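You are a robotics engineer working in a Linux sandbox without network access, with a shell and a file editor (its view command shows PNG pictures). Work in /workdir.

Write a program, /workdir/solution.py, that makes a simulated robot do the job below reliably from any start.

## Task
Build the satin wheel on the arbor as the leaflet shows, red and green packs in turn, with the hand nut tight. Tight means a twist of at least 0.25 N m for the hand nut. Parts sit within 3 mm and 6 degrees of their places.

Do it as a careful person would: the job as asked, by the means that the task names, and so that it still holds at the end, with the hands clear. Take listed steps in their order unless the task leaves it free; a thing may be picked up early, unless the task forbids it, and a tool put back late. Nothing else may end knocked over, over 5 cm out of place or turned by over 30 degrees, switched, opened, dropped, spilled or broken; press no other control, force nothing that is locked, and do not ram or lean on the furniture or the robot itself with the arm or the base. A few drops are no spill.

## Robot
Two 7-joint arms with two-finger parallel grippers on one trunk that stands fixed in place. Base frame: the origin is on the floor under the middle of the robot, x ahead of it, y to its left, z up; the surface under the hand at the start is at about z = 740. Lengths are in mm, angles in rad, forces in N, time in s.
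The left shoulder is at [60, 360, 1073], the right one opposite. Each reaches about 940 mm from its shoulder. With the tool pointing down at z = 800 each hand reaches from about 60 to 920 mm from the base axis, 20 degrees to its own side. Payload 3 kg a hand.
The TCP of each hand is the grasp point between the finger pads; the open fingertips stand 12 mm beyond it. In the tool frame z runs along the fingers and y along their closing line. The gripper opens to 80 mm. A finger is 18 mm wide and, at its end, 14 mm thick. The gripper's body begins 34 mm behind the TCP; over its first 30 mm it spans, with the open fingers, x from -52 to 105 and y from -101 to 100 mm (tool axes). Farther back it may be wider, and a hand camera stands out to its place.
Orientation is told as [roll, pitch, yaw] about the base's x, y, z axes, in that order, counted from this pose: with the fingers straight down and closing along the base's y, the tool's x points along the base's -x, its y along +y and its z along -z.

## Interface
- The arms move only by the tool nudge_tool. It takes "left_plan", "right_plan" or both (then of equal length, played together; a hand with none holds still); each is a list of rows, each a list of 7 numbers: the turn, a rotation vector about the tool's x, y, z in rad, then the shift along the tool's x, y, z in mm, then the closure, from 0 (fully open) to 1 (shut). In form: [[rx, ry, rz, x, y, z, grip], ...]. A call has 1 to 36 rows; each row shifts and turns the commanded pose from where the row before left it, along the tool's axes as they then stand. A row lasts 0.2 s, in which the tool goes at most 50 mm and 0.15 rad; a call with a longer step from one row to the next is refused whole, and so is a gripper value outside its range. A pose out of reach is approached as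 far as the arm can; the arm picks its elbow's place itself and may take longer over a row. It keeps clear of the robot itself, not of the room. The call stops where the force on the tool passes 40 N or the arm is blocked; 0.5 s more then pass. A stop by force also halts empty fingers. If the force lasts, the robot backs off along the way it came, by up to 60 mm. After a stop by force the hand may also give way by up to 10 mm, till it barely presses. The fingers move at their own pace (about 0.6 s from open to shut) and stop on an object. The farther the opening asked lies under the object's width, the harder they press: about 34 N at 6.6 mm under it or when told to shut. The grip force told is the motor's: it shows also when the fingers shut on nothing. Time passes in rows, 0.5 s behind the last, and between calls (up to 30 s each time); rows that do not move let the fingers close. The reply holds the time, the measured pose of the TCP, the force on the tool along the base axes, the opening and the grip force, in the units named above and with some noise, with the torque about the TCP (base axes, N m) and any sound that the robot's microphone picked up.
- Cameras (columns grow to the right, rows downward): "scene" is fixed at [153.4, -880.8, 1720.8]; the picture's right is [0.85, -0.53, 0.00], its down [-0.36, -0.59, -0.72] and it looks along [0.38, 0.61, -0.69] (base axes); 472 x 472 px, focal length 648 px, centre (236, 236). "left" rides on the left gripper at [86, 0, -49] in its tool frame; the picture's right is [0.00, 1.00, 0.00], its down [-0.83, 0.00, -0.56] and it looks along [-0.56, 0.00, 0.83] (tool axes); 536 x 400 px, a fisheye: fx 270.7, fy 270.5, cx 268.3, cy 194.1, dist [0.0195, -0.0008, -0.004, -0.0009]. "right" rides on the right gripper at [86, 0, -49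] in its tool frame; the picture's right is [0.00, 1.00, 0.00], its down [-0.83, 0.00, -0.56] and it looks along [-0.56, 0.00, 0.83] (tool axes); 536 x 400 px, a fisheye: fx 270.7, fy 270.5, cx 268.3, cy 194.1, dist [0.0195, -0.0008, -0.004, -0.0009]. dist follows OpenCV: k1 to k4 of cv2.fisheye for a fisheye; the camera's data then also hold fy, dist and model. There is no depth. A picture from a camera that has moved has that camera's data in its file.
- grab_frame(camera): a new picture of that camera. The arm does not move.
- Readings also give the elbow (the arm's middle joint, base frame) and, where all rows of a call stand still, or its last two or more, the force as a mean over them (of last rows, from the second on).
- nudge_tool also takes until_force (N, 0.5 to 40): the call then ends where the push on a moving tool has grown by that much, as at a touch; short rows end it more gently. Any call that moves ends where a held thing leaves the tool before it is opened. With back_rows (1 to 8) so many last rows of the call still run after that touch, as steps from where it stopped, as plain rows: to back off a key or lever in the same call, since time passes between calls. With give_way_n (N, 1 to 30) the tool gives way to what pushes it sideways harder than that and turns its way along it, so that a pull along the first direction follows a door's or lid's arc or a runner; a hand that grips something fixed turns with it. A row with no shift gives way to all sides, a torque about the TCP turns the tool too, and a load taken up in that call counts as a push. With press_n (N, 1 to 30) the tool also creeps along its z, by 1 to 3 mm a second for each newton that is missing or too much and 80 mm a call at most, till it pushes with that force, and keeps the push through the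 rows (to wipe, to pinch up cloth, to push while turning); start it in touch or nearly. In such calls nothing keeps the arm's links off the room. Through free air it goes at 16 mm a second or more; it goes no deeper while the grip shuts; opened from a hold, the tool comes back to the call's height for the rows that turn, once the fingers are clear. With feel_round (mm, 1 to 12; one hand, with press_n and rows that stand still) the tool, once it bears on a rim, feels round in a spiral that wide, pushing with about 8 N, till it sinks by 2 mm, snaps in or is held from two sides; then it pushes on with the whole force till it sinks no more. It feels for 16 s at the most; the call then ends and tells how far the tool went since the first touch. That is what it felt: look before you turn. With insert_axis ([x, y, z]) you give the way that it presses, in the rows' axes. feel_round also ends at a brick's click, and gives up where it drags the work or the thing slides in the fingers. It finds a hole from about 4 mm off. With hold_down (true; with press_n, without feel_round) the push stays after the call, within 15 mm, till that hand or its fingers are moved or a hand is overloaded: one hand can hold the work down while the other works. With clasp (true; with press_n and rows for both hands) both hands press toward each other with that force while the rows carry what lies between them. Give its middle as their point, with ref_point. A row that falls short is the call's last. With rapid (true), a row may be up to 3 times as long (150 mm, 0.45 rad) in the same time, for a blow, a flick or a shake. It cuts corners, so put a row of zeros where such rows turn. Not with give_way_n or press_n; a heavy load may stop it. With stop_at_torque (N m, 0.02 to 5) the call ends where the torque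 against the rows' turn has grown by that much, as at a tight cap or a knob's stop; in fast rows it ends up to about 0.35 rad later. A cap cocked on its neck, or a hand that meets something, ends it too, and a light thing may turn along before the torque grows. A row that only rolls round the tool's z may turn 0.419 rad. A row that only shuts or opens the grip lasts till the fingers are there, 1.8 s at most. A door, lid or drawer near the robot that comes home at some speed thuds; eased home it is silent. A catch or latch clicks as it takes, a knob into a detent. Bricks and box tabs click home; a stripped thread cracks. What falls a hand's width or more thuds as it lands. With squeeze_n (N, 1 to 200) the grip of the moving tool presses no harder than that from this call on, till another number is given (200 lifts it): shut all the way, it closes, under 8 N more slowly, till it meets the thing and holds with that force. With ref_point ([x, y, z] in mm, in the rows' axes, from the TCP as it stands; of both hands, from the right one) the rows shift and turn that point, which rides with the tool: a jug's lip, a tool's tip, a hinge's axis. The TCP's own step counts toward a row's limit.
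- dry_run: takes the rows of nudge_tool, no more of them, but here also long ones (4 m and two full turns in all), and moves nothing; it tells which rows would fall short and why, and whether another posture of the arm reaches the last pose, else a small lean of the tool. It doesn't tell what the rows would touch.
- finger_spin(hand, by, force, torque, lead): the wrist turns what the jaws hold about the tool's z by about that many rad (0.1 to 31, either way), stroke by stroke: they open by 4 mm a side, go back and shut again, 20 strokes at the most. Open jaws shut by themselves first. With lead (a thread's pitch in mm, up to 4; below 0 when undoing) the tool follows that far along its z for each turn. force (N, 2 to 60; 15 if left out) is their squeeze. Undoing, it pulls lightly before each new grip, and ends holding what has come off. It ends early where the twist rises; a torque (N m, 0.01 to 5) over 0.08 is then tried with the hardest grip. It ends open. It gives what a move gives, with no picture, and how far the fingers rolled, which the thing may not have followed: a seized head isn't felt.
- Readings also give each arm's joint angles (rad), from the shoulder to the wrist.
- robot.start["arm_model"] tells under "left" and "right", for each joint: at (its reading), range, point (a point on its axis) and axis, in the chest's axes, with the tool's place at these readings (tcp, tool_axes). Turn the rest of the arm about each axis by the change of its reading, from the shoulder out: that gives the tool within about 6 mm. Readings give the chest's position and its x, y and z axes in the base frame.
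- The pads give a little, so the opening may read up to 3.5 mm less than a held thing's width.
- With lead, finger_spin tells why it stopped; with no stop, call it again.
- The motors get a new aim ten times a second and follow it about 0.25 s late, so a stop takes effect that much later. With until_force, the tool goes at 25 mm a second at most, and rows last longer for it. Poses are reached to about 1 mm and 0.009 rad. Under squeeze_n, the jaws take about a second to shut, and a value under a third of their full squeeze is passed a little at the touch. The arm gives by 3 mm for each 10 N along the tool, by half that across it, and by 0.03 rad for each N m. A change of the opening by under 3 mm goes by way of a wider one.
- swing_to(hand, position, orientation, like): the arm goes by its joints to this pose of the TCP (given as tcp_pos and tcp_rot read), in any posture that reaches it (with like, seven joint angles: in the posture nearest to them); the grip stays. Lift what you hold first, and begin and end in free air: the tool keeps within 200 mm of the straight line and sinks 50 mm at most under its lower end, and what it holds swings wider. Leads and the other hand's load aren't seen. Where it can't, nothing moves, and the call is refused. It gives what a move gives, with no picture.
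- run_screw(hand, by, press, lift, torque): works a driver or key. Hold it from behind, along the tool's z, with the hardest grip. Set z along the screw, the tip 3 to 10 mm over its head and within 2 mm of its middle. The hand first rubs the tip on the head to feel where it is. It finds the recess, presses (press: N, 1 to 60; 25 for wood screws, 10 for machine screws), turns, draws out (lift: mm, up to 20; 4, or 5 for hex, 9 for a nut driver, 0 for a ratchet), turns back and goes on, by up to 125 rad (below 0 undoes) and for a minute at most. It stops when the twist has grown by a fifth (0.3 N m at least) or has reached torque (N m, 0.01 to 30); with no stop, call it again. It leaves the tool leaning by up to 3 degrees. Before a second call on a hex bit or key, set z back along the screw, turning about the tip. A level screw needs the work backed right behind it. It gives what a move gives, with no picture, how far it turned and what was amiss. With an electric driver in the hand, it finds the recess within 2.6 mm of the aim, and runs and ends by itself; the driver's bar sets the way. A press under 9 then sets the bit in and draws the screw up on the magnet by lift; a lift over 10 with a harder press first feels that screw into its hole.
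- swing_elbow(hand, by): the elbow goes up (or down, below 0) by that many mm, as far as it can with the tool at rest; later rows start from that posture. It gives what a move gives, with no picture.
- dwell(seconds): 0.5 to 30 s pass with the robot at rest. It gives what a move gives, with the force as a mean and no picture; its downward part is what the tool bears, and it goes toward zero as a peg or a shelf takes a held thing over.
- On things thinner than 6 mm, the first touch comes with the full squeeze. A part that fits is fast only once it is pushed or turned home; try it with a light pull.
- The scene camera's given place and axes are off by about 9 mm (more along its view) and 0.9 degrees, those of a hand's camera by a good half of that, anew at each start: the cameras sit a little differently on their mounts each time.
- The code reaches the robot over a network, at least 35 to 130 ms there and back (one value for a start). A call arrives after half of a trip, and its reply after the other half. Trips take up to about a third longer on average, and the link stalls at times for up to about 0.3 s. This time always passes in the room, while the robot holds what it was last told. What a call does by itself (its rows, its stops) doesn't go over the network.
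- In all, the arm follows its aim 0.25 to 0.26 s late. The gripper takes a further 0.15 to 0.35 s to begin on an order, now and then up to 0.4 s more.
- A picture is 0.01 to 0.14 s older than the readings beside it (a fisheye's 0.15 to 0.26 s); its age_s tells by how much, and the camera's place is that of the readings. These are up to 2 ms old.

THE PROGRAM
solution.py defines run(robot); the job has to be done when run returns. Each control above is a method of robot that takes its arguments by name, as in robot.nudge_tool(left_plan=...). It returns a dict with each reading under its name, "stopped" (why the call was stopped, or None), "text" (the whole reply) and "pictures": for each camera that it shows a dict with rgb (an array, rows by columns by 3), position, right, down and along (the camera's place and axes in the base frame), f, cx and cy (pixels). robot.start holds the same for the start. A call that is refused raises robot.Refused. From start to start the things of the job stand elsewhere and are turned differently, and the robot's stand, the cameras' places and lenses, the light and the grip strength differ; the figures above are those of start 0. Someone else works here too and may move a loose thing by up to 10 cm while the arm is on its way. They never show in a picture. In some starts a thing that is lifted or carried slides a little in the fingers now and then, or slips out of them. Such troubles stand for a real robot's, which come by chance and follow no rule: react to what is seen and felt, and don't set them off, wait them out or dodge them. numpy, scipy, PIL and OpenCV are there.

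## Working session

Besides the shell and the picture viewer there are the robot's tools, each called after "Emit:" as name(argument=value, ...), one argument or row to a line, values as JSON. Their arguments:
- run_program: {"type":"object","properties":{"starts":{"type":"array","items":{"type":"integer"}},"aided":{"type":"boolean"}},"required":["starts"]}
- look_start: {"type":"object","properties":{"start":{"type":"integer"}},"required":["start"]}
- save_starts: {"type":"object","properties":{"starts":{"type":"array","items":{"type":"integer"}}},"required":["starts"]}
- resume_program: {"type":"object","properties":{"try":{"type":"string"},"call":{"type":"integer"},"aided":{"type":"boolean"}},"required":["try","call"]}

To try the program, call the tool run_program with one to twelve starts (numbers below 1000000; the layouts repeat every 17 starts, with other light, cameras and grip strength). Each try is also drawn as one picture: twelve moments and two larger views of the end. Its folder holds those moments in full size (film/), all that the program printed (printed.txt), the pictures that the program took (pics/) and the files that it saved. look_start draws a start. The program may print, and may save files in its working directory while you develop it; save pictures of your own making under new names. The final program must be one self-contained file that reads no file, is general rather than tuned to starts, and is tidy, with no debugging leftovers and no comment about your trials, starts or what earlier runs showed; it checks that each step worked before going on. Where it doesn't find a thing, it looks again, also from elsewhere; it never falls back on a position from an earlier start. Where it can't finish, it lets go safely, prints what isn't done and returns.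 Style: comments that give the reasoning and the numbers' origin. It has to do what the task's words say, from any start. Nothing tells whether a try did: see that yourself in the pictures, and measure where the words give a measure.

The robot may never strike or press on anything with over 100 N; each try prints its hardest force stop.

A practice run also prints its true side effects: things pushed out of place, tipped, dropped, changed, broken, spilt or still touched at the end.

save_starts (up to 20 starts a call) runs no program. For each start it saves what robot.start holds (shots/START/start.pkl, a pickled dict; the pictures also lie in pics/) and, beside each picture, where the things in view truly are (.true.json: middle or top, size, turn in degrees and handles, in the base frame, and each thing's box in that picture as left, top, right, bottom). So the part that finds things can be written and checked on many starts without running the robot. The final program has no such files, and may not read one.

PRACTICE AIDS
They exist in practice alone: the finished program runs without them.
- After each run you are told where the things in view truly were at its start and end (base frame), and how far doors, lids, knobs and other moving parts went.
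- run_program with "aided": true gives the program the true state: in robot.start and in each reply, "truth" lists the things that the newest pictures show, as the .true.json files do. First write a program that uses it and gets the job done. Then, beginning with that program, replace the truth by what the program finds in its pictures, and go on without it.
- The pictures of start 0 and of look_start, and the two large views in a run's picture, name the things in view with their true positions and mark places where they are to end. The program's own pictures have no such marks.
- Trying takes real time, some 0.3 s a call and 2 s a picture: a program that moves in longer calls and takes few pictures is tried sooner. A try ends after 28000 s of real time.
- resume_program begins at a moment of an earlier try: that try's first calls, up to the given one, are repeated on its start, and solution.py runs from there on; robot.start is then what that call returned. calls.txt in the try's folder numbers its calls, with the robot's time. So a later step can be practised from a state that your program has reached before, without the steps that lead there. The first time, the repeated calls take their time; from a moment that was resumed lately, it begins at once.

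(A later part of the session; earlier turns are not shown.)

Emit:
run_program(
  starts=[0,1,2,4,5,8,12,15],
  aided=true,
)

```text
start 0: the program ran to its end; ended at 70 s after 51 calls; force stops 5, the hardest at 60 N; side effects: none; picture: runs/006_start0/film.png
truly, at the start (base frame, mm): wheel flange middle [788.0, 371.0, 745.0], turned 77.0 degrees; wheel flange middle [709.0, 137.0, 745.0], turned 99.0 degrees; slotted hub middle [741.0, -214.0, 760.0], turned -109.0 degrees; red fleece pack middle [789.0, 256.0, 760.0], turned 108.0 degrees; red fleece pack middle [473.0, 138.0, 760.0], turned 17.0 degrees; red fleece pack middle [550.0, 36.0, 760.0], turned 14.0 degrees; red fleece pack middle [810.0, 12.0, 760.0], turned 94.0 degrees; green fleece pack middle [712.0, -128.0, 760.0], turned -38.0 degrees; green fleece pack middle [475.0, -254.0, 760.0], turned 98.0 degrees; green fleece pack middle [585.0, -177.0, 760.0], turned 3.0 degrees; green fleece pack middle [747.0, -351.0, 760.0], turned -125.0 degrees; brass collar middle [510.0, -103.0, 746.0], turned -57.0 degrees; hand nut middle [555.0, -255.0, 753.0], turned 89.0 degrees; pack rack middle [635.0, 290.0, 748.0], turned -90.0 degrees; pack rack middle [635.0, -330.0, 748.0], turned -90.0 degrees
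truly, at the end (base frame, mm): wheel flange middle [788.0, 371.0, 745.0], turned 77.0 degrees; wheel flange middle [709.0, 137.0, 745.0], turned 99.0 degrees; slotted hub middle [741.0, -214.0, 760.0], turned -109.0 degrees; red fleece pack middle [789.0, 256.0, 760.0], turned 108.0 degrees; red fleece pack middle [473.0, 138.0, 760.0], turned 17.0 degrees; red fleece pack middle [550.0, 36.0, 760.0], turned 14.0 degrees; red fleece pack middle [810.0, 12.0, 760.0], turned 94.0 degrees; green fleece pack middle [712.0, -128.0, 760.0], turned -38.0 degrees; green fleece pack middle [475.0, -254.0, 760.0], turned 98.0 degrees; green fleece pack middle [585.0, -177.0, 760.0], turned 3.0 degrees; green fleece pack middle [747.0, -351.0, 760.0], turned -125.0 degrees; brass collar middle [510.0, -103.0, 746.0], turned -57.0 degrees; hand nut middle [555.0, -255.0, 753.0], turned 89.0 degrees; pack rack middle [635.0, 290.0, 748.0], turned -90.0 degrees; pack rack middle [635.0, -330.0, 748.0], turned -90.0 degrees; leaflet middle [967.0, 7.0, 873.0], turned -90.0 degrees
0.227]
left 0 [-23.669  -2.163  20.247  -0.118   0.094  -1.721] None [ 0.34 -3.14] [-0.833, 1.196, 1.508, 2.231, -1.627, 1.04, -3.641]
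left 0 [127.666  -2.11   41.891   0.631  -0.548  -1.639] None [1.67 0.  ] [-0.833, 1.196, 1.508, 2.231, -1.627, 1.04, -3.641]
left -90 [-2.11000e+00 -1.29294e+02 -1.43000e+01 -3.80000e-02  5.81000e-01
  2.93300e+00] None [ 0.97 -1.57] [-0.833, 1.196, 1.508, 2.231, -1.627, 1.04, -3.641]
left -135 [-134.72   -68.742   44.458    0.538    0.651    2.146] None [ 1.57 -2.51] [-0.833, 1.196, 1.508, 2.231, -1.627, 1.04, -3.641]
left -180 [-109.294    2.11   -14.3      0.28     0.319    1.397] None [ 0.93 -3.14] [-0.833, 1.196, 1.508, 2.231, -1.627, 1.04, -3.641]
right 90 [-21.07  -23.283  -4.6    -0.025   0.051  -0.115] stopped in row 14 (left hand): the force on the tool passed its limit at 60 N (the readings are from after the stop) (hand on the other arm); the commanded pose is now the measured one [0.93 1.57] [0.145, 0.548, 0.372, 1.747, -0.18, 0.866, 1.52]
right 0 [ -7.504 -21.421  -6.5    -0.042   0.088   0.396] stopped in row 11 (left hand): the force on the tool passed its limit at 53 N (the readings are from after the stop) (hand on the other arm); the commanded pose is now the measured one [0.84 0.  ] [0.01, 0.599, 0.538, 1.695, -0.279, 1.018, 0.524]
right 0 [-8.6485e+01 -2.7377e+01  6.1826e+01  5.1000e-02  5.2000e-01  3.6800e-01] stopped in row 3 (right hand): the force on the tool passed its limit at 40 N (the readings are from after the stop) (hand on the other arm); the commanded pose is now the measured one [ 0.31 -3.14] [-0.042, 0.504, 0.555, 1.854, -0.281, 0.866, 0.49]
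right 0 [ 0.118  0.453 -0.702  0.005 -0.012 -0.   ] None [1.64 0.  ] [0.272, 1.023, 0.497, 0.892, -0.391, 1.646, 0.147]
right -90 [ -3.557 -12.809  -7.     -0.206   0.11    0.834] stopped in row 8 (right hand): the force on the tool passed its limit at 40 N (the readings are from after the stop) (hand on the other arm); the commanded pose is now the measured one [ 0.93 -1.57] [0.131, 0.899, 0.62, 1.199, -0.471, 1.419, -0.506]
right -135 [ 0.312  0.364 -0.22   0.01   0.002 -0.005] None [ 1.58 -2.51] [0.009, 1.159, 0.862, 0.845, -0.511, 1.602, -2.271]
right -180 [ 3.077  1.691 -0.7    0.007 -0.019  0.029] stopped in row 9 (left hand): the force on the tool passed its limit at 40 N (the readings are from after the stop) (hand on the other arm); the commanded pose is now the measured one [ 0.89 -3.14] [-0.286, 0.888, 1.028, 1.621, -0.812, 1.138, -2.672]

start 1: the program ran to its end; ended at 82 s after 49 calls; force stops 0; side effects: none; picture: runs/006_start1/film.png
truly, at the start (base frame, mm): wheel flange middle [737.0, -119.0, 745.0], turned 109.0 degrees; wheel flange middle [611.0, 100.0, 745.0], turned 11.0 degrees; slotted hub middle [806.0, 157.0, 760.0], turned 69.0 degrees; red fleece pack middle [759.0, 416.0, 768.0], turned -43.0 degrees; red fleece pack middle [611.0, 190.0, 760.0], turned -116.0 degrees; red fleece pack middle [892.0, 330.0, 760.0], turned -7.0 degrees; red fleece pack middle [673.0, 12.0, 760.0], turned 73.0 degrees; green fleece pack middle [640.0, -180.0, 760.0], turned -172.0 degrees; green fleece pack middle [845.0, -311.0, 760.0], turned 32.0 degrees; green fleece pack middle [654.0, -434.0, 760.0], turned 50.0 degrees; green fleece pack middle [875.0, -190.0, 760.0], turned 40.0 degrees; brass collar middle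 [725.0, 141.0, 746.0], turned 7.0 degrees; hand nut middle [610.0, -48.0, 753.0], turned 31.0 degrees; pack rack middle [735.0, -280.0, 748.0], turned -90.0 degrees
truly, at the end (base frame, mm): wheel flange middle [737.0, -119.0, 745.0], turned 109.0 degrees; wheel flange middle [611.0, 100.0, 745.0], turned 11.0 degrees; slotted hub middle [806.0, 157.0, 760.0], turned 69.0 degrees; red fleece pack middle [759.0, 416.0, 768.0], turned -43.0 degrees; red fleece pack middle [611.0, 190.0, 760.0], turned -116.0 degrees; red fleece pack middle [892.0, 330.0, 760.0], turned -7.0 degrees; red fleece pack middle [673.0, 12.0, 760.0], turned 73.0 degrees; green fleece pack middle [640.0, -180.0, 760.0], turned -172.0 degrees; green fleece pack middle [845.0, -311.0, 760.0], turned 32.0 degrees; green fleece pack middle [654.0, -434.0, 760.0], turned 50.0 degrees; green fleece pack middle [875.0, -190.0, 760.0], turned 40.0 degrees; brass collar middle [725.0, 141.0, 746.0], turned 7.0 degrees; hand nut middle [610.0, -48.0, 753.0], turned 31.0 degrees; pack rack middle [719.0, 330.0, 748.0], turned -88.0 degrees
0.8031338 [771.  38. 740.] 0.0
left 90 [-1.370e-01 -2.243e+00  1.000e-01  2.000e-03  5.000e-03 -0.000e+00] None [1.19 1.57] [0.372, 0.965, 0.094, 0.981, -0.077, 1.196, 1.6]
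left 0 [ 1.230e-01 -1.439e+00  2.000e-01 -4.000e-03  2.000e-03  1.000e-03] None [1.03 0.  ] [0.182, 0.78, 0.34, 1.353, -0.279, 1.056, 0.143]
left 0 [1.640e-01 1.156e+00 2.100e-02 0.000e+00 2.000e-03 1.000e-03] None [0.03 0.  ] [0.099, 0.304, 0.26, 2.274, -0.494, 0.059, 0.387]
left 0 [ 1.230e-01 -9.640e-01 -1.977e+00  0.000e+00 -5.000e-03 -1.000e-03] None [1.65 0.  ] [0.258, 1.03, 0.358, 0.831, -0.279, 1.665, 0.103]
left -90 [ 0.837 -0.818  0.1    0.     0.003 -0.003] None [ 1.19 -1.57] [0.127, 1.026, 0.553, 0.988, -0.499, 1.244, -1.382]
left -135 [-6.250e-01  1.798e+00  1.398e+00  0.000e+00 -2.000e-03  1.000e-03] None [ 1.6  -2.51] [0.003, 1.15, 0.719, 0.77, -0.396, 1.62, -2.311]
left -180 [ 0.181 -1.345 -0.2   -0.003 -0.003 -0.002] None [ 1.11 -3.14] [-0.051, 1.026, 0.803, 1.143, -0.703, 1.243, -2.854]
right 90 [ 1.956  0.124 -2.    -0.002  0.003 -0.002] None [1.27 1.57] [0.403, 1.065, 0.236, 0.813, -0.211, 1.279, 1.639]
right 0 [ 0.345 -1.783  1.5    0.003  0.     0.002] None [1.14 0.  ] [0.218, 0.956, 0.489, 1.094, -0.431, 1.185, 0.178]
right 0 [-0.762  0.494 -0.484  0.003  0.002  0.   ] None [ 0.08 -0.  ] [0.066, 0.401, 0.386, 2.131, -0.661, 0.145, 0.51]
right 0 [-0.194 -0.748  1.206 -0.003 -0.002 -0.006] None [1.65 0.  ] [0.278, 1.054, 0.497, 0.836, -0.391, 1.677, 0.133]
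right -90 [ 0.589  0.04  -0.3   -0.005 -0.     0.002] None [ 1.27 -1.57] [0.239, 1.152, 0.642, 0.777, -0.593, 1.351, -1.396]
right -135 [-0.562 -0.566  0.205  0.003  0.005 -0.002] None [ 1.59 -2.51] [0.04, 1.157, 0.813, 0.808, -0.478, 1.613, -2.283]
right -180 [-6.430e-01  1.053e+00  1.900e+00  0.000e+00 -1.000e-03  1.000e-03] None [ 1.27 -3.14] [0.171, 1.204, 0.833, 0.778, -0.78, 1.386, -2.923]

start 2: the program ran to its end; ended at 73 s after 51 calls; force stops 0; side effects: none; picture: runs/006_start2/film.png
truly, at the start (base frame, mm): wheel flange middle [834.0, 220.0, 745.0], turned 39.0 degrees; wheel flange middle [812.0, -181.0, 745.0], turned -34.0 degrees; slotted hub middle [627.0, 63.0, 760.0], turned -50.0 degrees; red fleece pack middle [546.0, 261.0, 760.0], turned 28.0 degrees; red fleece pack middle [779.0, 350.0, 760.0], turned -19.0 degrees; red fleece pack middle [623.0, 244.0, 760.0], turned 101.0 degrees; red fleece pack middle [750.0, 86.0, 760.0], turned 43.0 degrees; green fleece pack middle [596.0, -446.0, 760.0], turned 39.0 degrees; green fleece pack middle [907.0, -384.0, 760.0], turned -57.0 degrees; green fleece pack middle [877.0, -279.0, 760.0], turned 32.0 degrees; green fleece pack middle [677.0, -255.0, 768.0], turned 162.0 degrees; brass collar middle [534.0, -105.0, 746.0], turned 54.0 degrees; hand nut middle [816.0, -93.0, 753.0], turned -165.0 degrees; pack rack middle [701.0, -308.0, 748.0], turned -91.0 degrees; pack rack middle [685.0, 290.0, 748.0], turned -90.0 degrees
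truly, at the end (base frame, mm): wheel flange middle [834.0, 220.0, 745.0], turned 39.0 degrees; wheel flange middle [812.0, -181.0, 745.0], turned -34.0 degrees; slotted hub middle [627.0, 63.0, 760.0], turned -50.0 degrees; red fleece pack middle [546.0, 261.0, 760.0], turned 28.0 degrees; red fleece pack middle [779.0, 350.0, 760.0], turned -19.0 degrees; red fleece pack middle [623.0, 244.0, 760.0], turned 101.0 degrees; red fleece pack middle [750.0, 86.0, 760.0], turned 43.0 degrees; green fleece pack middle [596.0, -446.0, 760.0], turned 39.0 degrees; green fleece pack middle [907.0, -384.0, 760.0], turned -57.0 degrees; green fleece pack middle [877.0, -279.0, 760.0], turned 32.0 degrees; green fleece pack middle [677.0, -255.0, 768.0], turned 162.0 degrees; brass collar middle [534.0, -105.0, 746.0], turned 54.0 degrees; hand nut middle [816.0, -93.0, 753.0], turned -165.0 degrees; pack rack middle [701.0, -308.0, 748.0], turned -91.0 degrees; leaflet middle [993.0, 10.0, 873.0], turned -90.0 degrees; pack rack middle [685.0, 290.0, 748.0], turned -90.0 degrees
0.81538093 [717. -25. 740.] 0.0
left 90 [ 1.585e+00  9.260e-01  1.700e+00  0.000e+00 -2.000e-03  1.000e-03] None [1.11 1.57] [0.367, 0.871, 0.255, 1.178, -0.218, 1.121, 1.67]
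left 0 [-1.354  1.896 -0.9    0.003 -0.003  0.   ] None [0.98 0.  ] [0.11, 0.764, 0.548, 1.459, -0.428, 1.035, 0.222]
left 0 [ 0.345 -1.698 -1.701 -0.     0.006 -0.004] None [0.01 0.  ] [0.038, 0.274, 0.405, 2.32, -0.691, 0.07, 0.555]
left 0 [-1.605e+00  1.161e+00  1.225e+00 -5.000e-03 -2.000e-03  1.000e-03] None [1.66 0.  ] [0.309, 1.082, 0.506, 0.787, -0.412, 1.7, 0.134]
left -90 [ 0.259 -0.152 -0.9   -0.003 -0.001  0.   ] None [ 1.11 -1.57] [0.079, 1.004, 0.754, 1.148, -0.66, 1.22, -1.297]
left -135 [-1.08e+00  3.94e-01  7.12e-01 -2.00e-03 -2.00e-03  1.00e-03] None [ 1.6  -2.51] [0.058, 1.201, 0.881, 0.759, -0.545, 1.649, -2.271]
left -180 [ 1.095 -1.209 -0.2   -0.002 -0.002  0.004] None [ 1.05 -3.14] [-0.075, 1.042, 0.965, 1.264, -0.845, 1.25, -2.779]
right 90 [-3.48e-01 -1.30e+00  2.20e+00  2.00e-03 -2.00e-03  6.00e-03] None [1.04 1.57] [0.326, 0.766, 0.199, 1.353, -0.162, 1.04, 1.658]
right 0 [-1.353  0.252  0.1   -0.    -0.002 -0.004] None [0.93 0.  ] [0.044, 0.682, 0.527, 1.59, -0.391, 0.976, 0.218]
right 0 [-26.088   0.721  21.874   0.129   0.107   1.765] None [ 0.38 -3.14] [-0.84, 1.136, 1.45, 2.129, -1.552, 0.986, -3.643]
right 0 [101.452   0.721  32.562  -0.639  -0.523   1.681] None [1.67 0.  ] [-0.84, 1.136, 1.45, 2.129, -1.552, 0.986, -3.643]
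right -90 [-7.2100e-01  1.2647e+02 -1.4100e+01  5.6000e-02  5.5200e-01 -2.8950e+00] None [ 1.04 -1.57] [-0.84, 1.136, 1.45, 2.129, -1.552, 0.986, -3.643]
right -135 [-115.149   50.027   37.548   -0.509    0.643   -2.109] None [ 1.57 -2.51] [-0.84, 1.136, 1.45, 2.129, -1.552, 0.986, -3.643]
right -180 [-107.089   -1.71   -13.2     -0.267    0.317   -1.367] None [ 0.99 -3.14] [-0.838, 1.133, 1.449, 2.133, -1.56, 0.983, -3.644]

start 4: the program ran to its end; ended at 60 s after 50 calls; force stops 0; side effects: none; picture: runs/006_start4/film.png
truly, at the start (base frame, mm): wheel flange middle [613.0, -6.0, 745.0], turned 44.0 degrees; wheel flange middle [781.0, 172.0, 745.0], turned -110.0 degrees; slotted hub middle [482.0, 456.0, 760.0], turned 31.0 degrees; red fleece pack middle [505.0, 112.0, 760.0], turned -2.0 degrees; red fleece pack middle [869.0, 415.0, 760.0], turned 63.0 degrees; red fleece pack middle [748.0, 385.0, 760.0], turned -129.0 degrees; red fleece pack middle [470.0, 249.0, 760.0], turned 112.0 degrees; green fleece pack middle [595.0, -100.0, 768.0], turned 72.0 degrees; green fleece pack middle [762.0, -149.0, 760.0], turned -26.0 degrees; green fleece pack middle [488.0, 41.0, 760.0], turned -99.0 degrees; green fleece pack middle [459.0, -62.0, 760.0], turned 108.0 degrees; brass collar middle [446.0, -173.0, 746.0], turned -89.0 degrees; hand nut middle [675.0, 246.0, 753.0], turned -95.0 degrees; pack rack middle [635.0, 440.0, 748.0], turned -90.0 degrees; pack rack middle [635.0, -180.0, 748.0], turned -90.0 degrees
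truly, at the end (base frame, mm): wheel flange middle [613.0, -6.0, 745.0], turned 44.0 degrees; wheel flange middle [781.0, 172.0, 745.0], turned -110.0 degrees; slotted hub middle [482.0, 456.0, 760.0], turned 31.0 degrees; red fleece pack middle [505.0, 112.0, 760.0], turned -2.0 degrees; red fleece pack middle [869.0, 415.0, 760.0], turned 63.0 degrees; red fleece pack middle [748.0, 385.0, 760.0], turned -129.0 degrees; red fleece pack middle [470.0, 249.0, 760.0], turned 112.0 degrees; green fleece pack middle [595.0, -100.0, 768.0], turned 72.0 degrees; green fleece pack middle [762.0, -149.0, 760.0], turned -26.0 degrees; green fleece pack middle [488.0, 41.0, 760.0], turned -99.0 degrees; green fleece pack middle [459.0, -62.0, 760.0], turned 108.0 degrees; brass collar middle [446.0, -173.0, 746.0], turned -89.0 degrees; hand nut middle [675.0, 246.0, 753.0], turned -95.0 degrees; pack rack middle [635.0, -180.0, 748.0], turned -90.0 degrees; leaflet middle [945.0, 61.0, 873.0], turned -93.0 degrees; pack rack middle [635.0, 440.0, 748.0], turned -90.0 degrees
0.82048273 [669. 134. 740.] 0.0
left 90 [ 2.200e+00  3.344e+00 -6.000e-01 -3.000e-03  2.000e-03 -0.000e+00] None [0.85 1.57] [0.01, 0.506, 0.384, 1.82, -0.239, 0.864, 1.724]
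left 0 [-3.238e+00  2.747e+00  4.000e-01 -2.000e-03 -3.000e-03 -1.000e-03] None [0.77 0.  ] [-0.276, 0.464, 0.665, 1.983, -0.389, 0.819, 0.253]
left 0 [-1.377 -0.909  0.449 -0.002 -0.    -0.003] None [ 0.26 -3.14] [-0.48, -0.002, 0.791, 2.728, -0.213, -0.11, 0.175]
left 0 [ 9.6036e+01 -5.2300e-01  2.8250e+01  6.7600e-01 -9.0000e-02 -2.8070e+00] None [1.46 0.  ] [1.665, 1.55, -1.686, 2.115, 1.583, 1.573, 2.075]
left -90 [ -0.71  -79.837 -16.     -0.087   0.112   1.831] None [ 0.85 -1.57] [1.665, 1.55, -1.686, 2.114, 1.581, 1.573, 2.075]
left -135 [-121.351  -55.951   37.783    0.149    0.44     1.045] None [ 1.43 -2.55] [1.665, 1.55, -1.686, 2.114, 1.581, 1.573, 2.075]
left -180 [-5.9837e+01  7.1000e-01 -1.6000e+01  1.5000e-02  1.2200e-01  2.6000e-01] None [ 0.81 -3.14] [1.665, 1.55, -1.686, 2.114, 1.581, 1.573, 2.075]
right 90 [-8.1609e+01 -1.2416e+02 -3.1000e+01  2.0000e-03 -0.0000e+00 -1.9800e-01] None [1.21 1.57] [2.789, -0.92, -1.95, 1.665, -0.909, 1.215, 1.751]
right 0 [ 6.7662e+01 -6.9818e+01 -2.6100e+01  1.0000e-03  3.0000e-03  1.1710e+00] None [1.04 0.  ] [2.756, -1.318, -1.621, 1.587, -1.316, 1.518, 1.676]
right 0 [-39.287 -59.893  15.177   0.234   0.417   1.001] None [0.04 0.  ] [2.705, -1.321, -1.609, 1.684, -1.361, 1.45, 1.574]
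right 0 [ 50.992 -60.096   1.107  -0.211  -0.379   1.005] None [1.64 0.  ] [2.705, -1.321, -1.609, 1.684, -1.361, 1.45, 1.576]
right -90 [ 6.00960e+01  1.18296e+02 -2.64000e+01  2.40000e-02 -8.50000e-02
  2.58000e+00] None [ 1.21 -1.57] [2.705, -1.321, -1.609, 1.684, -1.361, 1.45, 1.566]
right -135 [-3.5756e+01  4.5463e+01 -1.8200e-01  4.8000e-01  1.5000e-02  2.7830e+00] None [ 1.58 -2.51] [2.77, -1.524, -1.464, 1.581, -1.497, 1.637, 1.004]
right -180 [-8.6427e+01  5.8007e+01 -2.2600e+01 -1.4000e-02  6.0000e-02 -2.6700e+00] None [ 1.12 -3.14] [2.768, -1.524, -1.464, 1.581, -1.497, 1.637, 1.005]

start 5: the program ran to its end; ended at 67 s after 51 calls; force stops 6, the hardest at 50 N; side effects: none; picture: runs/006_start5/film.png
truly, at the start (base frame, mm): wheel flange middle [491.0, 142.0, 745.0], turned -97.0 degrees; wheel flange middle [488.0, -50.0, 745.0], turned -5.0 degrees; slotted hub middle [783.0, 121.0, 760.0], turned 127.0 degrees; red fleece pack middle [592.0, 494.0, 760.0], turned -90.0 degrees; red fleece pack middle [811.0, 412.0, 760.0], turned 54.0 degrees; red fleece pack middle [746.0, 220.0, 760.0], turned -31.0 degrees; red fleece pack middle [467.0, 172.0, 760.0], turned 24.0 degrees; green fleece pack middle [804.0, -241.0, 760.0], turned 78.0 degrees; green fleece pack middle [705.0, -100.0, 760.0], turned -16.0 degrees; green fleece pack middle [494.0, -253.0, 760.0], turned -71.0 degrees; green fleece pack middle [796.0, -328.0, 760.0], turned 49.0 degrees; brass collar middle [665.0, 183.0, 746.0], turned 50.0 degrees; hand nut middle [543.0, -154.0, 753.0], turned -107.0 degrees; pack rack middle [635.0, 340.0, 748.0], turned -90.0 degrees; pack rack middle [635.0, -280.0, 748.0], turned -90.0 degrees
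truly, at the end (base frame, mm): wheel flange middle [491.0, 142.0, 745.0], turned -97.0 degrees; wheel flange middle [488.0, -50.0, 745.0], turned -5.0 degrees; slotted hub middle [783.0, 121.0, 760.0], turned 127.0 degrees; red fleece pack middle [592.0, 494.0, 760.0], turned -90.0 degrees; red fleece pack middle [811.0, 412.0, 760.0], turned 54.0 degrees; red fleece pack middle [746.0, 220.0, 760.0], turned -31.0 degrees; red fleece pack middle [467.0, 172.0, 760.0], turned 24.0 degrees; green fleece pack middle [804.0, -241.0, 760.0], turned 78.0 degrees; green fleece pack middle [705.0, -100.0, 760.0], turned -16.0 degrees; green fleece pack middle [494.0, -253.0, 760.0], turned -71.0 degrees; green fleece pack middle [796.0, -328.0, 760.0], turned 49.0 degrees; brass collar middle [665.0, 183.0, 746.0], turned 50.0 degrees; hand nut middle [543.0, -154.0, 753.0], turned -107.0 degrees; leaflet middle [948.0, 62.0, 873.0], turned -93.0 degrees; pack rack middle [635.0, 340.0, 748.0], turned -90.0 degrees; pack rack middle [635.0, -280.0, 748.0], turned -90.0 degrees
 0.227]
left 0 [-25.19   -0.422  20.086  -0.126   0.11   -1.713] None [ 0.31 -3.14] [-0.935, 1.061, 1.485, 2.283, -1.536, 0.93, -3.651]
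left 0 [141.076  -0.246  45.814   0.621  -0.533  -1.633] None [1.64 0.  ] [-0.935, 1.061, 1.484, 2.283, -1.536, 0.93, -3.649]
left -90 [-2.46000e-01 -1.28237e+02 -1.52000e+01 -4.50000e-02  5.60000e-01
  2.94500e+00] None [ 0.93 -1.57] [-0.935, 1.061, 1.484, 2.283, -1.536, 0.93, -3.649]
left -135 [-146.285  -83.432   47.71     0.528    0.636    2.158] None [ 1.58 -2.51] [-0.935, 1.061, 1.484, 2.283, -1.536, 0.93, -3.649]
left -180 [-108.237    0.246  -15.2      0.265    0.312    1.406] None [ 0.89 -3.14] [-0.935, 1.061, 1.484, 2.283, -1.536, 0.93, -3.649]
right 90 [-18.746 -20.994  -2.6    -0.042   0.057  -0.125] stopped in row 15 (left hand): the force on the tool passed its limit at 50 N (the readings are from after the stop) (hand on the other arm); the commanded pose is now the measured one [1.   1.57] [0.304, 0.627, 0.272, 1.602, -0.126, 0.897, 1.475]
right 0 [ -7.295 -22.43   -9.3    -0.041   0.128   0.462] stopped in row 11 (left hand): the force on the tool passed its limit at 50 N (the readings are from after the stop) (hand on the other arm); the commanded pose is now the measured one [0.9 0. ] [0.195, 0.679, 0.415, 1.501, -0.211, 1.131, 0.538]
right 0 [-23.803 -19.253  17.322   0.026   0.115   0.138] stopped in row 6 (left hand): the force on the tool passed its limit at 47 N (the readings are from after the stop) (hand on the other arm); the commanded pose is now the measured one [ 0.35 -3.14] [0.08, 0.253, 0.414, 2.32, -0.401, 0.199, 0.412]
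right 0 [ 5.4561e+01 -9.7320e+00  1.7411e+01  9.0000e-03 -3.7200e-01 -7.4000e-02] stopped in row 5 (left hand): the force on the tool passed its limit at 44 N (the readings are from after the stop) (hand on the other arm); the commanded pose is now the measured one [1.67 0.  ] [0.113, 0.545, 0.499, 1.768, -0.318, 0.888, 0.105]
right -90 [ 2.219 -1.43   1.5   -0.019  0.009  0.045] None [ 1.   -1.57] [0.094, 0.845, 0.661, 1.382, -0.543, 1.119, -1.255]
right -135 [ 0.791  0.272  0.351 -0.003 -0.003  0.002] None [ 1.58 -2.51] [0.106, 1.157, 0.792, 0.796, -0.459, 1.625, -2.288]
right -180 [ 6.45  12.11  -5.5    0.052 -0.055  0.1  ] stopped in row 9 (right hand): the force on the tool passed its limit at 40 N (the readings are from after the stop) (hand on the other arm); the commanded pose is now the measured one [ 0.95 -3.14] [-0.115, 0.937, 0.937, 1.415, -0.703, 1.213, -2.716]

start 8: the program ran to its end; ended at 73 s after 51 calls; force stops 4, the hardest at 53 N; side effects: none; picture: runs/006_start8/film.png
truly, at the start (base frame, mm): wheel flange middle [793.0, -100.0, 745.0], turned -77.0 degrees; wheel flange middle [572.0, -205.0, 745.0], turned -157.0 degrees; slotted hub middle [819.0, 276.0, 760.0], turned 116.0 degrees; red fleece pack middle [553.0, 97.0, 760.0], turned 168.0 degrees; red fleece pack middle [790.0, 155.0, 760.0], turned -147.0 degrees; red fleece pack middle [542.0, 283.0, 767.0], turned 144.0 degrees; red fleece pack middle [695.0, 389.0, 760.0], turned 25.0 degrees; green fleece pack middle [759.0, -381.0, 760.0], turned -11.0 degrees; green fleece pack middle [757.0, -231.0, 760.0], turned 115.0 degrees; green fleece pack middle [668.0, -220.0, 760.0], turned 152.0 degrees; green fleece pack middle [728.0, -496.0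, 760.0], turned -161.0 degrees; brass collar middle [456.0, 0.0, 746.0], turned 36.0 degrees; hand nut middle [568.0, -39.0, 753.0], turned -132.0 degrees; pack rack middle [568.0, 238.0, 748.0], turned -124.0 degrees; pack rack middle [635.0, -380.0, 748.0], turned -90.0 degrees
truly, at the end (base frame, mm): wheel flange middle [793.0, -100.0, 745.0], turned -77.0 degrees; wheel flange middle [572.0, -205.0, 745.0], turned -157.0 degrees; slotted hub middle [819.0, 276.0, 760.0], turned 116.0 degrees; red fleece pack middle [553.0, 97.0, 760.0], turned 168.0 degrees; red fleece pack middle [790.0, 155.0, 760.0], turned -147.0 degrees; red fleece pack middle [542.0, 283.0, 767.0], turned 144.0 degrees; red fleece pack middle [695.0, 389.0, 760.0], turned 25.0 degrees; green fleece pack middle [759.0, -381.0, 760.0], turned -11.0 degrees; green fleece pack middle [757.0, -231.0, 760.0], turned 115.0 degrees; green fleece pack middle [668.0, -220.0, 760.0], turned 152.0 degrees; green fleece pack middle [728.0, -496.0, 760.0], turned -161.0 degrees; brass collar middle [456.0, 0.0, 746.0], turned 36.0 degrees; hand nut middle [568.0, -39.0, 753.0], turned -132.0 degrees; pack rack middle [568.0, 238.0, 748.0], turned -124.0 degrees; pack rack middle [635.0, -380.0, 748.0], turned -90.0 degrees; leaflet middle [960.0, -53.0, 873.0], turned -88.0 degrees
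9, 0.236, 1.288, -0.192, 1.073, 1.662]
left 0 [-0.36  -0.05   1.9    0.     0.004 -0.002] None [0.95 0.  ] [0.197, 0.709, 0.524, 1.548, -0.398, 0.997, 0.223]
left 0 [-25.445  -0.68   22.543  -0.13    0.106  -1.772] None [ 0.39 -3.14] [-0.665, 1.082, 1.412, 2.103, -1.508, 0.934, -3.646]
left 0 [91.99  -0.68  29.97   0.641 -0.522 -1.688] None [1.65 0.  ] [-0.665, 1.082, 1.412, 2.103, -1.508, 0.934, -3.646]
left -90 [-6.80000e-01 -1.26693e+02 -1.32000e+01 -5.70000e-02  5.51000e-01
  2.88800e+00] None [ 1.06 -1.57] [-0.665, 1.082, 1.412, 2.103, -1.508, 0.934, -3.646]
left -135 [-111.674  -46.678   37.134    0.507    0.644    2.102] None [ 1.59 -2.51] [-0.665, 1.082, 1.412, 2.103, -1.508, 0.934, -3.646]
left -180 [-106.693    0.68   -13.2      0.257    0.316    1.349] None [ 1.01 -3.14] [-0.665, 1.082, 1.412, 2.103, -1.508, 0.934, -3.646]
right 90 [-19.5   -20.918  -1.2    -0.028   0.049  -0.117] stopped in row 13 (left hand): the force on the tool passed its limit at 53 N (the readings are from after the stop) (hand on the other arm); the commanded pose is now the measured one [0.89 1.57] [0.075, 0.504, 0.361, 1.824, -0.164, 0.824, 1.513]
right 0 [-10.466 -20.879  -5.4    -0.031   0.088   0.417] stopped in row 11 (left hand): the force on the tool passed its limit at 48 N (the readings are from after the stop) (hand on the other arm); the commanded pose is now the measured one [0.81 0.  ] [-0.065, 0.552, 0.532, 1.766, -0.269, 0.988, 0.543]
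right 0 [-9.0045e+01 -2.5350e+01  6.7230e+01  6.5000e-02  5.3800e-01  3.9300e-01] stopped in row 3 (right hand): the force on the tool passed its limit at 40 N (the readings are from after the stop) (hand on the other arm); the commanded pose is now the measured one [ 0.29 -3.14] [-0.106, 0.478, 0.545, 1.894, -0.264, 0.864, 0.513]
right 0 [ 2.181e+00 -1.860e-01 -1.015e+00  2.000e-03 -9.000e-03 -3.000e-03] None [1.55 0.  ] [0.141, 0.916, 0.513, 1.094, -0.372, 1.566, 0.164]
right -90 [ -6.633 -14.678  -9.3    -0.229   0.121   0.898] stopped in row 8 (right hand): the force on the tool passed its limit at 40 N (the readings are from after the stop) (hand on the other arm); the commanded pose is now the measured one [ 0.89 -1.57] [0.038, 0.85, 0.623, 1.279, -0.445, 1.408, -0.435]
right -135 [ 0.022 -1.19  -0.966  0.006  0.01  -0.014] None [ 1.53 -2.52] [-0.105, 1.122, 0.876, 0.941, -0.517, 1.564, -2.26]
right -180 [ 0.631  2.294 -3.     0.017 -0.033  0.015] None [ 0.86 -3.14] [-0.419, 0.853, 1.065, 1.705, -0.798, 1.126, -2.677]

start 12: the program ran to its end; ended at 60 s after 50 calls; force stops 1, the hardest at 46 N; side effects: none; picture: runs/006_start12/film.png
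truly, at the start (base frame, mm): wheel flange middle [792.0, -55.0, 745.0], turned 131.0 degrees; wheel flange middle [508.0, -189.0, 745.0], turned -163.0 degrees; slotted hub middle [427.0, 62.0, 760.0], turned -109.0 degrees; red fleece pack middle [483.0, 259.0, 748.0], turned -82.0 degrees; red fleece pack middle [842.0, 311.0, 760.0], turned 15.0 degrees; red fleece pack middle [554.0, 509.0, 760.0], turned 110.0 degrees; red fleece pack middle [703.0, 347.0, 760.0], turned 129.0 degrees; green fleece pack middle [481.0, -100.0, 760.0], turned 81.0 degrees; green fleece pack middle [720.0, -103.0, 760.0], turned -93.0 degrees; green fleece pack middle [532.0, -360.0, 760.0], turned -69.0 degrees; green fleece pack middle [592.0, -217.0, 767.0], turned -179.0 degrees; brass collar middle [778.0, -284.0, 746.0], turned 137.0 degrees; hand nut middle [634.0, -75.0, 753.0], turned 173.0 degrees; pack rack middle [553.0, 275.0, 748.0], turned -74.0 degrees; pack rack middle [641.0, -288.0, 748.0], turned -87.0 degrees
truly, at the end (base frame, mm): wheel flange middle [792.0, -55.0, 745.0], turned 131.0 degrees; wheel flange middle [508.0, -189.0, 745.0], turned -163.0 degrees; slotted hub middle [427.0, 62.0, 760.0], turned -109.0 degrees; red fleece pack middle [483.0, 259.0, 748.0], turned -82.0 degrees; red fleece pack middle [842.0, 311.0, 760.0], turned 15.0 degrees; red fleece pack middle [554.0, 509.0, 760.0], turned 110.0 degrees; red fleece pack middle [703.0, 347.0, 760.0], turned 129.0 degrees; green fleece pack middle [481.0, -100.0, 760.0], turned 81.0 degrees; green fleece pack middle [720.0, -103.0, 760.0], turned -93.0 degrees; green fleece pack middle [532.0, -360.0, 760.0], turned -69.0 degrees; green fleece pack middle [592.0, -217.0, 767.0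], turned -179.0 degrees; brass collar middle [778.0, -284.0, 746.0], turned 137.0 degrees; hand nut middle [634.0, -75.0, 753.0], turned 173.0 degrees; pack rack middle [641.0, -288.0, 748.0], turned -87.0 degrees; pack rack middle [553.0, 275.0, 748.0], turned -74.0 degrees; leaflet middle [954.0, -7.0, 873.0], turned -93.0 degrees
0.8718047 [666.  29. 740.] 0.0
left 90 [ 0.192  0.351  0.8    0.002 -0.002  0.001] None [0.93 1.57] [0.305, 0.613, 0.232, 1.62, -0.169, 0.927, 1.67]
left 0 [-1.470e-01  1.598e+00  0.000e+00 -0.000e+00  2.000e-03  1.000e-03] None [0.84 0.  ] [0.019, 0.538, 0.532, 1.819, -0.344, 0.88, 0.211]
left 0 [ 0.182 -0.295  0.011  0.    -0.    -0.003] None [ 0.31 -3.14] [0.087, 0.105, 0.295, 2.564, -0.639, -0.054, 0.524]
left 0 [93.802 -0.885 27.543  0.675 -0.111 -2.759] None [1.62 0.  ] [1.71, 1.51, -1.656, 1.963, 1.569, 1.529, 2.075]
left -90 [ -0.709 -77.661 -16.2    -0.087   0.126   1.877] None [ 0.93 -1.57] [1.71, 1.51, -1.656, 1.963, 1.569, 1.529, 2.073]
left -135 [-116.677  -50.782   35.869    0.163    0.449    1.091] None [ 1.6  -2.51] [1.71, 1.51, -1.656, 1.963, 1.569, 1.529, 2.073]
left -180 [-5.7614e+01  7.9700e-01 -1.6200e+01  2.4000e-02  1.3000e-01  3.0900e-01] None [ 0.89 -3.14] [1.71, 1.51, -1.656, 1.963, 1.569, 1.529, 2.073]
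right 90 [-7.28300e+01 -1.02791e+02 -3.22000e+01  3.00000e-03 -0.00000e+00
 -2.16000e-01] None [0.99 1.57] [2.496, -1.021, -1.751, 1.838, -1.065, 1.286, 1.85]
right 0 [ 4.9166e+01 -6.9570e+01 -2.9900e+01 -2.4000e-02  8.0000e-03  1.2190e+00] None [0.89 0.  ] [2.492, -1.36, -1.546, 1.791, -1.344, 1.531, 1.791]
right 0 [-55.333 -71.013  23.286   0.201   0.474   1.088] stopped in row 3 (left hand): the force on the tool passed its limit at 46 N (the readings are from after the stop) (hand on the other arm); the commanded pose is now the measured one [ 0.35 -3.14] [2.44, -1.379, -1.541, 1.841, -1.339, 1.477, 1.658]
right 0 [ 76.573 -65.43   12.333  -0.232  -0.266   0.87 ] None [1.65 0.  ] [2.536, -1.4, -1.546, 1.71, -1.309, 1.543, 1.429]
right -90 [ 6.5706e+01  8.1113e+01 -2.4700e+01 -1.2100e-01 -1.2000e-02  2.4580e+00] None [ 0.99 -1.57] [2.538, -1.398, -1.546, 1.709, -1.309, 1.543, 1.424]
right -135 [-5.0050e+01  7.5538e+01  4.0630e+00  3.5500e-01 -7.3000e-02  3.0450e+00] None [ 1.59 -2.51] [2.588, -1.616, -1.389, 1.639, -1.471, 1.731, 1.25]
right -180 [-53.324  68.564 -23.5     0.112   0.135  -2.427] None [ 0.95 -3.14] [2.587, -1.618, -1.388, 1.639, -1.47, 1.731, 1.241]

start 15: the program ran to its end; ended at 64 s after 51 calls; force stops 6, the hardest at 60 N; side effects: none; picture: runs/006_start15/film.png
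truly, at the start (base frame, mm): wheel flange middle [619.0, 163.0, 745.0], turned 93.0 degrees; wheel flange middle [760.0, -17.0, 745.0], turned -77.0 degrees; slotted hub middle [746.0, 305.0, 760.0], turned -47.0 degrees; red fleece pack middle [753.0, 154.0, 760.0], turned 133.0 degrees; red fleece pack middle [853.0, 357.0, 760.0], turned -56.0 degrees; red fleece pack middle [521.0, 176.0, 760.0], turned -130.0 degrees; red fleece pack middle [529.0, 271.0, 760.0], turned -24.0 degrees; green fleece pack middle [552.0, -186.0, 748.0], turned 100.0 degrees; green fleece pack middle [462.0, -277.0, 760.0], turned -9.0 degrees; green fleece pack middle [716.0, -244.0, 760.0], turned -133.0 degrees; green fleece pack middle [904.0, -299.0, 760.0], turned 120.0 degrees; brass collar middle [469.0, 48.0, 746.0], turned 177.0 degrees; hand nut middle [637.0, -128.0, 753.0], turned 10.0 degrees; pack rack middle [635.0, 340.0, 748.0], turned -90.0 degrees; pack rack middle [623.0, -273.0, 748.0], turned -94.0 degrees
truly, at the end (base frame, mm): wheel flange middle [619.0, 163.0, 745.0], turned 93.0 degrees; wheel flange middle [760.0, -17.0, 745.0], turned -77.0 degrees; slotted hub middle [746.0, 305.0, 760.0], turned -47.0 degrees; red fleece pack middle [753.0, 154.0, 760.0], turned 133.0 degrees; red fleece pack middle [853.0, 357.0, 760.0], turned -56.0 degrees; red fleece pack middle [521.0, 176.0, 760.0], turned -130.0 degrees; red fleece pack middle [529.0, 271.0, 760.0], turned -24.0 degrees; green fleece pack middle [552.0, -186.0, 748.0], turned 100.0 degrees; green fleece pack middle [462.0, -277.0, 760.0], turned -9.0 degrees; green fleece pack middle [716.0, -244.0, 760.0], turned -133.0 degrees; green fleece pack middle [904.0, -299.0, 760.0],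 turned 120.0 degrees; brass collar middle [469.0, 48.0, 746.0], turned 177.0 degrees; hand nut middle [637.0, -128.0, 753.0], turned 10.0 degrees; leaflet middle [929.0, 87.0, 873.0], turned -88.0 degrees; pack rack middle [635.0, 340.0, 748.0], turned -90.0 degrees; pack rack middle [623.0, -273.0, 748.0], turned -94.0 degrees
 ] [-0.047, 0.552, 0.611, 1.833, -0.405, 0.88, 0.257]
left 0 [-25.096  -0.228  20.378  -0.118   0.112  -1.72 ] None [ 0.31 -3.14] [-0.944, 1.012, 1.473, 2.302, -1.515, 0.878, -3.643]
left 0 [140.823  -0.228  46.041   0.63   -0.53   -1.635] None [1.61 0.  ] [-0.944, 1.012, 1.473, 2.302, -1.513, 0.878, -3.643]
left -90 [-2.28000e-01 -1.28077e+02 -1.49000e+01 -5.40000e-02  5.64000e-01
  2.93900e+00] None [ 0.92 -1.57] [-0.944, 1.012, 1.473, 2.302, -1.513, 0.878, -3.643]
left -135 [-149.386  -86.867   49.157    0.522    0.643    2.154] None [ 1.58 -2.51] [-0.944, 1.012, 1.473, 2.302, -1.513, 0.878, -3.643]
left -180 [-108.077    0.228  -14.9      0.263    0.319    1.402] None [ 0.88 -3.14] [-0.944, 1.012, 1.473, 2.302, -1.513, 0.878, -3.643]
right 90 [-17.715 -14.045  -1.8    -0.062   0.069  -0.114] stopped in row 15 (left hand): the force on the tool passed its limit at 60 N (the readings are from after the stop) (hand on the other arm); the commanded pose is now the measured one [0.99 1.57] [0.276, 0.63, 0.309, 1.613, -0.14, 0.867, 1.492]
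right 0 [-3.0680e+00 -2.2574e+01 -8.0000e+00 -1.0000e-03  8.7000e-02  4.7600e-01] stopped in row 10 (right hand): the force on the tool passed its limit at 40 N (the readings are from after the stop) (hand on the other arm); the commanded pose is now the measured one [0.89 0.  ] [0.18, 0.635, 0.435, 1.59, -0.265, 1.065, 0.593]
right 0 [-83.009 -28.36   60.858   0.101   0.528   0.438] stopped in row 3 (left hand): the force on the tool passed its limit at 40 N (the readings are from after the stop); the commanded pose is now the measured one [ 0.35 -3.14] [0.134, 0.55, 0.447, 1.745, -0.265, 0.918, 0.56]
right 0 [ 38.944 -23.488  15.239  -0.056  -0.269   0.334] stopped in row 3 (left hand): the force on the tool passed its limit at 40 N (the readings are from after the stop); the commanded pose is now the measured one [1.67 0.  ] [0.164, 0.627, 0.452, 1.606, -0.288, 1.054, 0.469]
right -90 [25.056 26.278 -6.5   -0.139  0.037  1.308] stopped in row 7 (right hand): the force on the tool passed its limit at 40 N (the readings are from after the stop) (hand on the other arm); the commanded pose is now the measured one [ 0.99 -1.57] [0.12, 0.744, 0.539, 1.449, -0.332, 1.178, -0.124]
right -135 [-0.816  1.016 -0.448 -0.     0.009 -0.007] None [ 1.58 -2.51] [0.08, 1.141, 0.822, 0.853, -0.483, 1.595, -2.279]
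right -180 [ 2.78   4.005 -2.5    0.025 -0.033  0.026] None [ 0.94 -3.14] [-0.138, 0.923, 0.967, 1.484, -0.759, 1.182, -2.735]
```

```bash
cd /workdir; ls -la --time-style=full-iso runs/*/log.pkl; cat runs/*_start1/printed.txt
```

```text
-rw-r--r-- 1 agent agent 15506987 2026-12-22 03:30:32.721779624 +0000 runs/006_start0/log.pkl
-rw-r--r-- 1 agent agent 15506002 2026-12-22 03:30:41.017779252 +0000 runs/006_start1/log.pkl
-rw-r--r-- 1 agent agent 15506987 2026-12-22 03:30:31.221779692 +0000 runs/006_start12/log.pkl
-rw-r--r-- 1 agent agent 15507126 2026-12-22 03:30:07.497780757 +0000 runs/006_start15/log.pkl
-rw-r--r-- 1 agent agent 15506987 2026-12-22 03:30:13.433780490 +0000 runs/006_start2/log.pkl
-rw-r--r-- 1 agent agent 15506562 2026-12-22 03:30:07.113780774 +0000 runs/006_start4/log.pkl
-rw-r--r-- 1 agent agent 15506987 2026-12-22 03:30:09.554661278 +0000 runs/006_start5/log.pkl
-rw-r--r-- 1 agent agent 15506987 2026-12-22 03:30:35.501779499 +0000 runs/006_start8/log.pkl
0.8031338 [771.  38. 740.] 0.0
left 90 [-1.370e-01 -2.243e+00  1.000e-01  2.000e-03  5.000e-03 -0.000e+00] None [1.19 1.57] [0.372, 0.965, 0.094, 0.981, -0.077, 1.196, 1.6]
left 0 [ 1.230e-01 -1.439e+00  2.000e-01 -4.000e-03  2.000e-03  1.000e-03] None [1.03 0.  ] [0.182, 0.78, 0.34, 1.353, -0.279, 1.056, 0.143]
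left 0 [1.640e-01 1.156e+00 2.100e-02 0.000e+00 2.000e-03 1.000e-03] None [0.03 0.  ] [0.099, 0.304, 0.26, 2.274, -0.494, 0.059, 0.387]
left 0 [ 1.230e-01 -9.640e-01 -1.977e+00  0.000e+00 -5.000e-03 -1.000e-03] None [1.65 0.  ] [0.258, 1.03, 0.358, 0.831, -0.279, 1.665, 0.103]
left -90 [ 0.837 -0.818  0.1    0.     0.003 -0.003] None [ 1.19 -1.57] [0.127, 1.026, 0.553, 0.988, -0.499, 1.244, -1.382]
left -135 [-6.250e-01  1.798e+00  1.398e+00  0.000e+00 -2.000e-03  1.000e-03] None [ 1.6  -2.51] [0.003, 1.15, 0.719, 0.77, -0.396, 1.62, -2.311]
left -180 [ 0.181 -1.345 -0.2   -0.003 -0.003 -0.002] None [ 1.11 -3.14] [-0.051, 1.026, 0.803, 1.143, -0.703, 1.243, -2.854]
right 90 [ 1.956  0.124 -2.    -0.002  0.003 -0.002] None [1.27 1.57] [0.403, 1.065, 0.236, 0.813, -0.211, 1.279, 1.639]
right 0 [ 0.345 -1.783  1.5    0.003  0.     0.002] None [1.14 0.  ] [0.218, 0.956, 0.489, 1.094, -0.431, 1.185, 0.178]
right 0 [-0.762  0.494 -0.484  0.003  0.002  0.   ] None [ 0.08 -0.  ] [0.066, 0.401, 0.386, 2.131, -0.661, 0.145, 0.51]
right 0 [-0.194 -0.748  1.206 -0.003 -0.002 -0.006] None [1.65 0.  ] [0.278, 1.054, 0.497, 0.836, -0.391, 1.677, 0.133]
right -90 [ 0.589  0.04  -0.3   -0.005 -0.     0.002] None [ 1.27 -1.57] [0.239, 1.152, 0.642, 0.777, -0.593, 1.351, -1.396]
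right -135 [-0.562 -0.566  0.205  0.003  0.005 -0.002] None [ 1.59 -2.51] [0.04, 1.157, 0.813, 0.808, -0.478, 1.613, -2.283]
right -180 [-6.430e-01  1.053e+00  1.900e+00  0.000e+00 -1.000e-03  1.000e-03] None [ 1.27 -3.14] [0.171, 1.204, 0.833, 0.778, -0.78, 1.386, -2.923]
```

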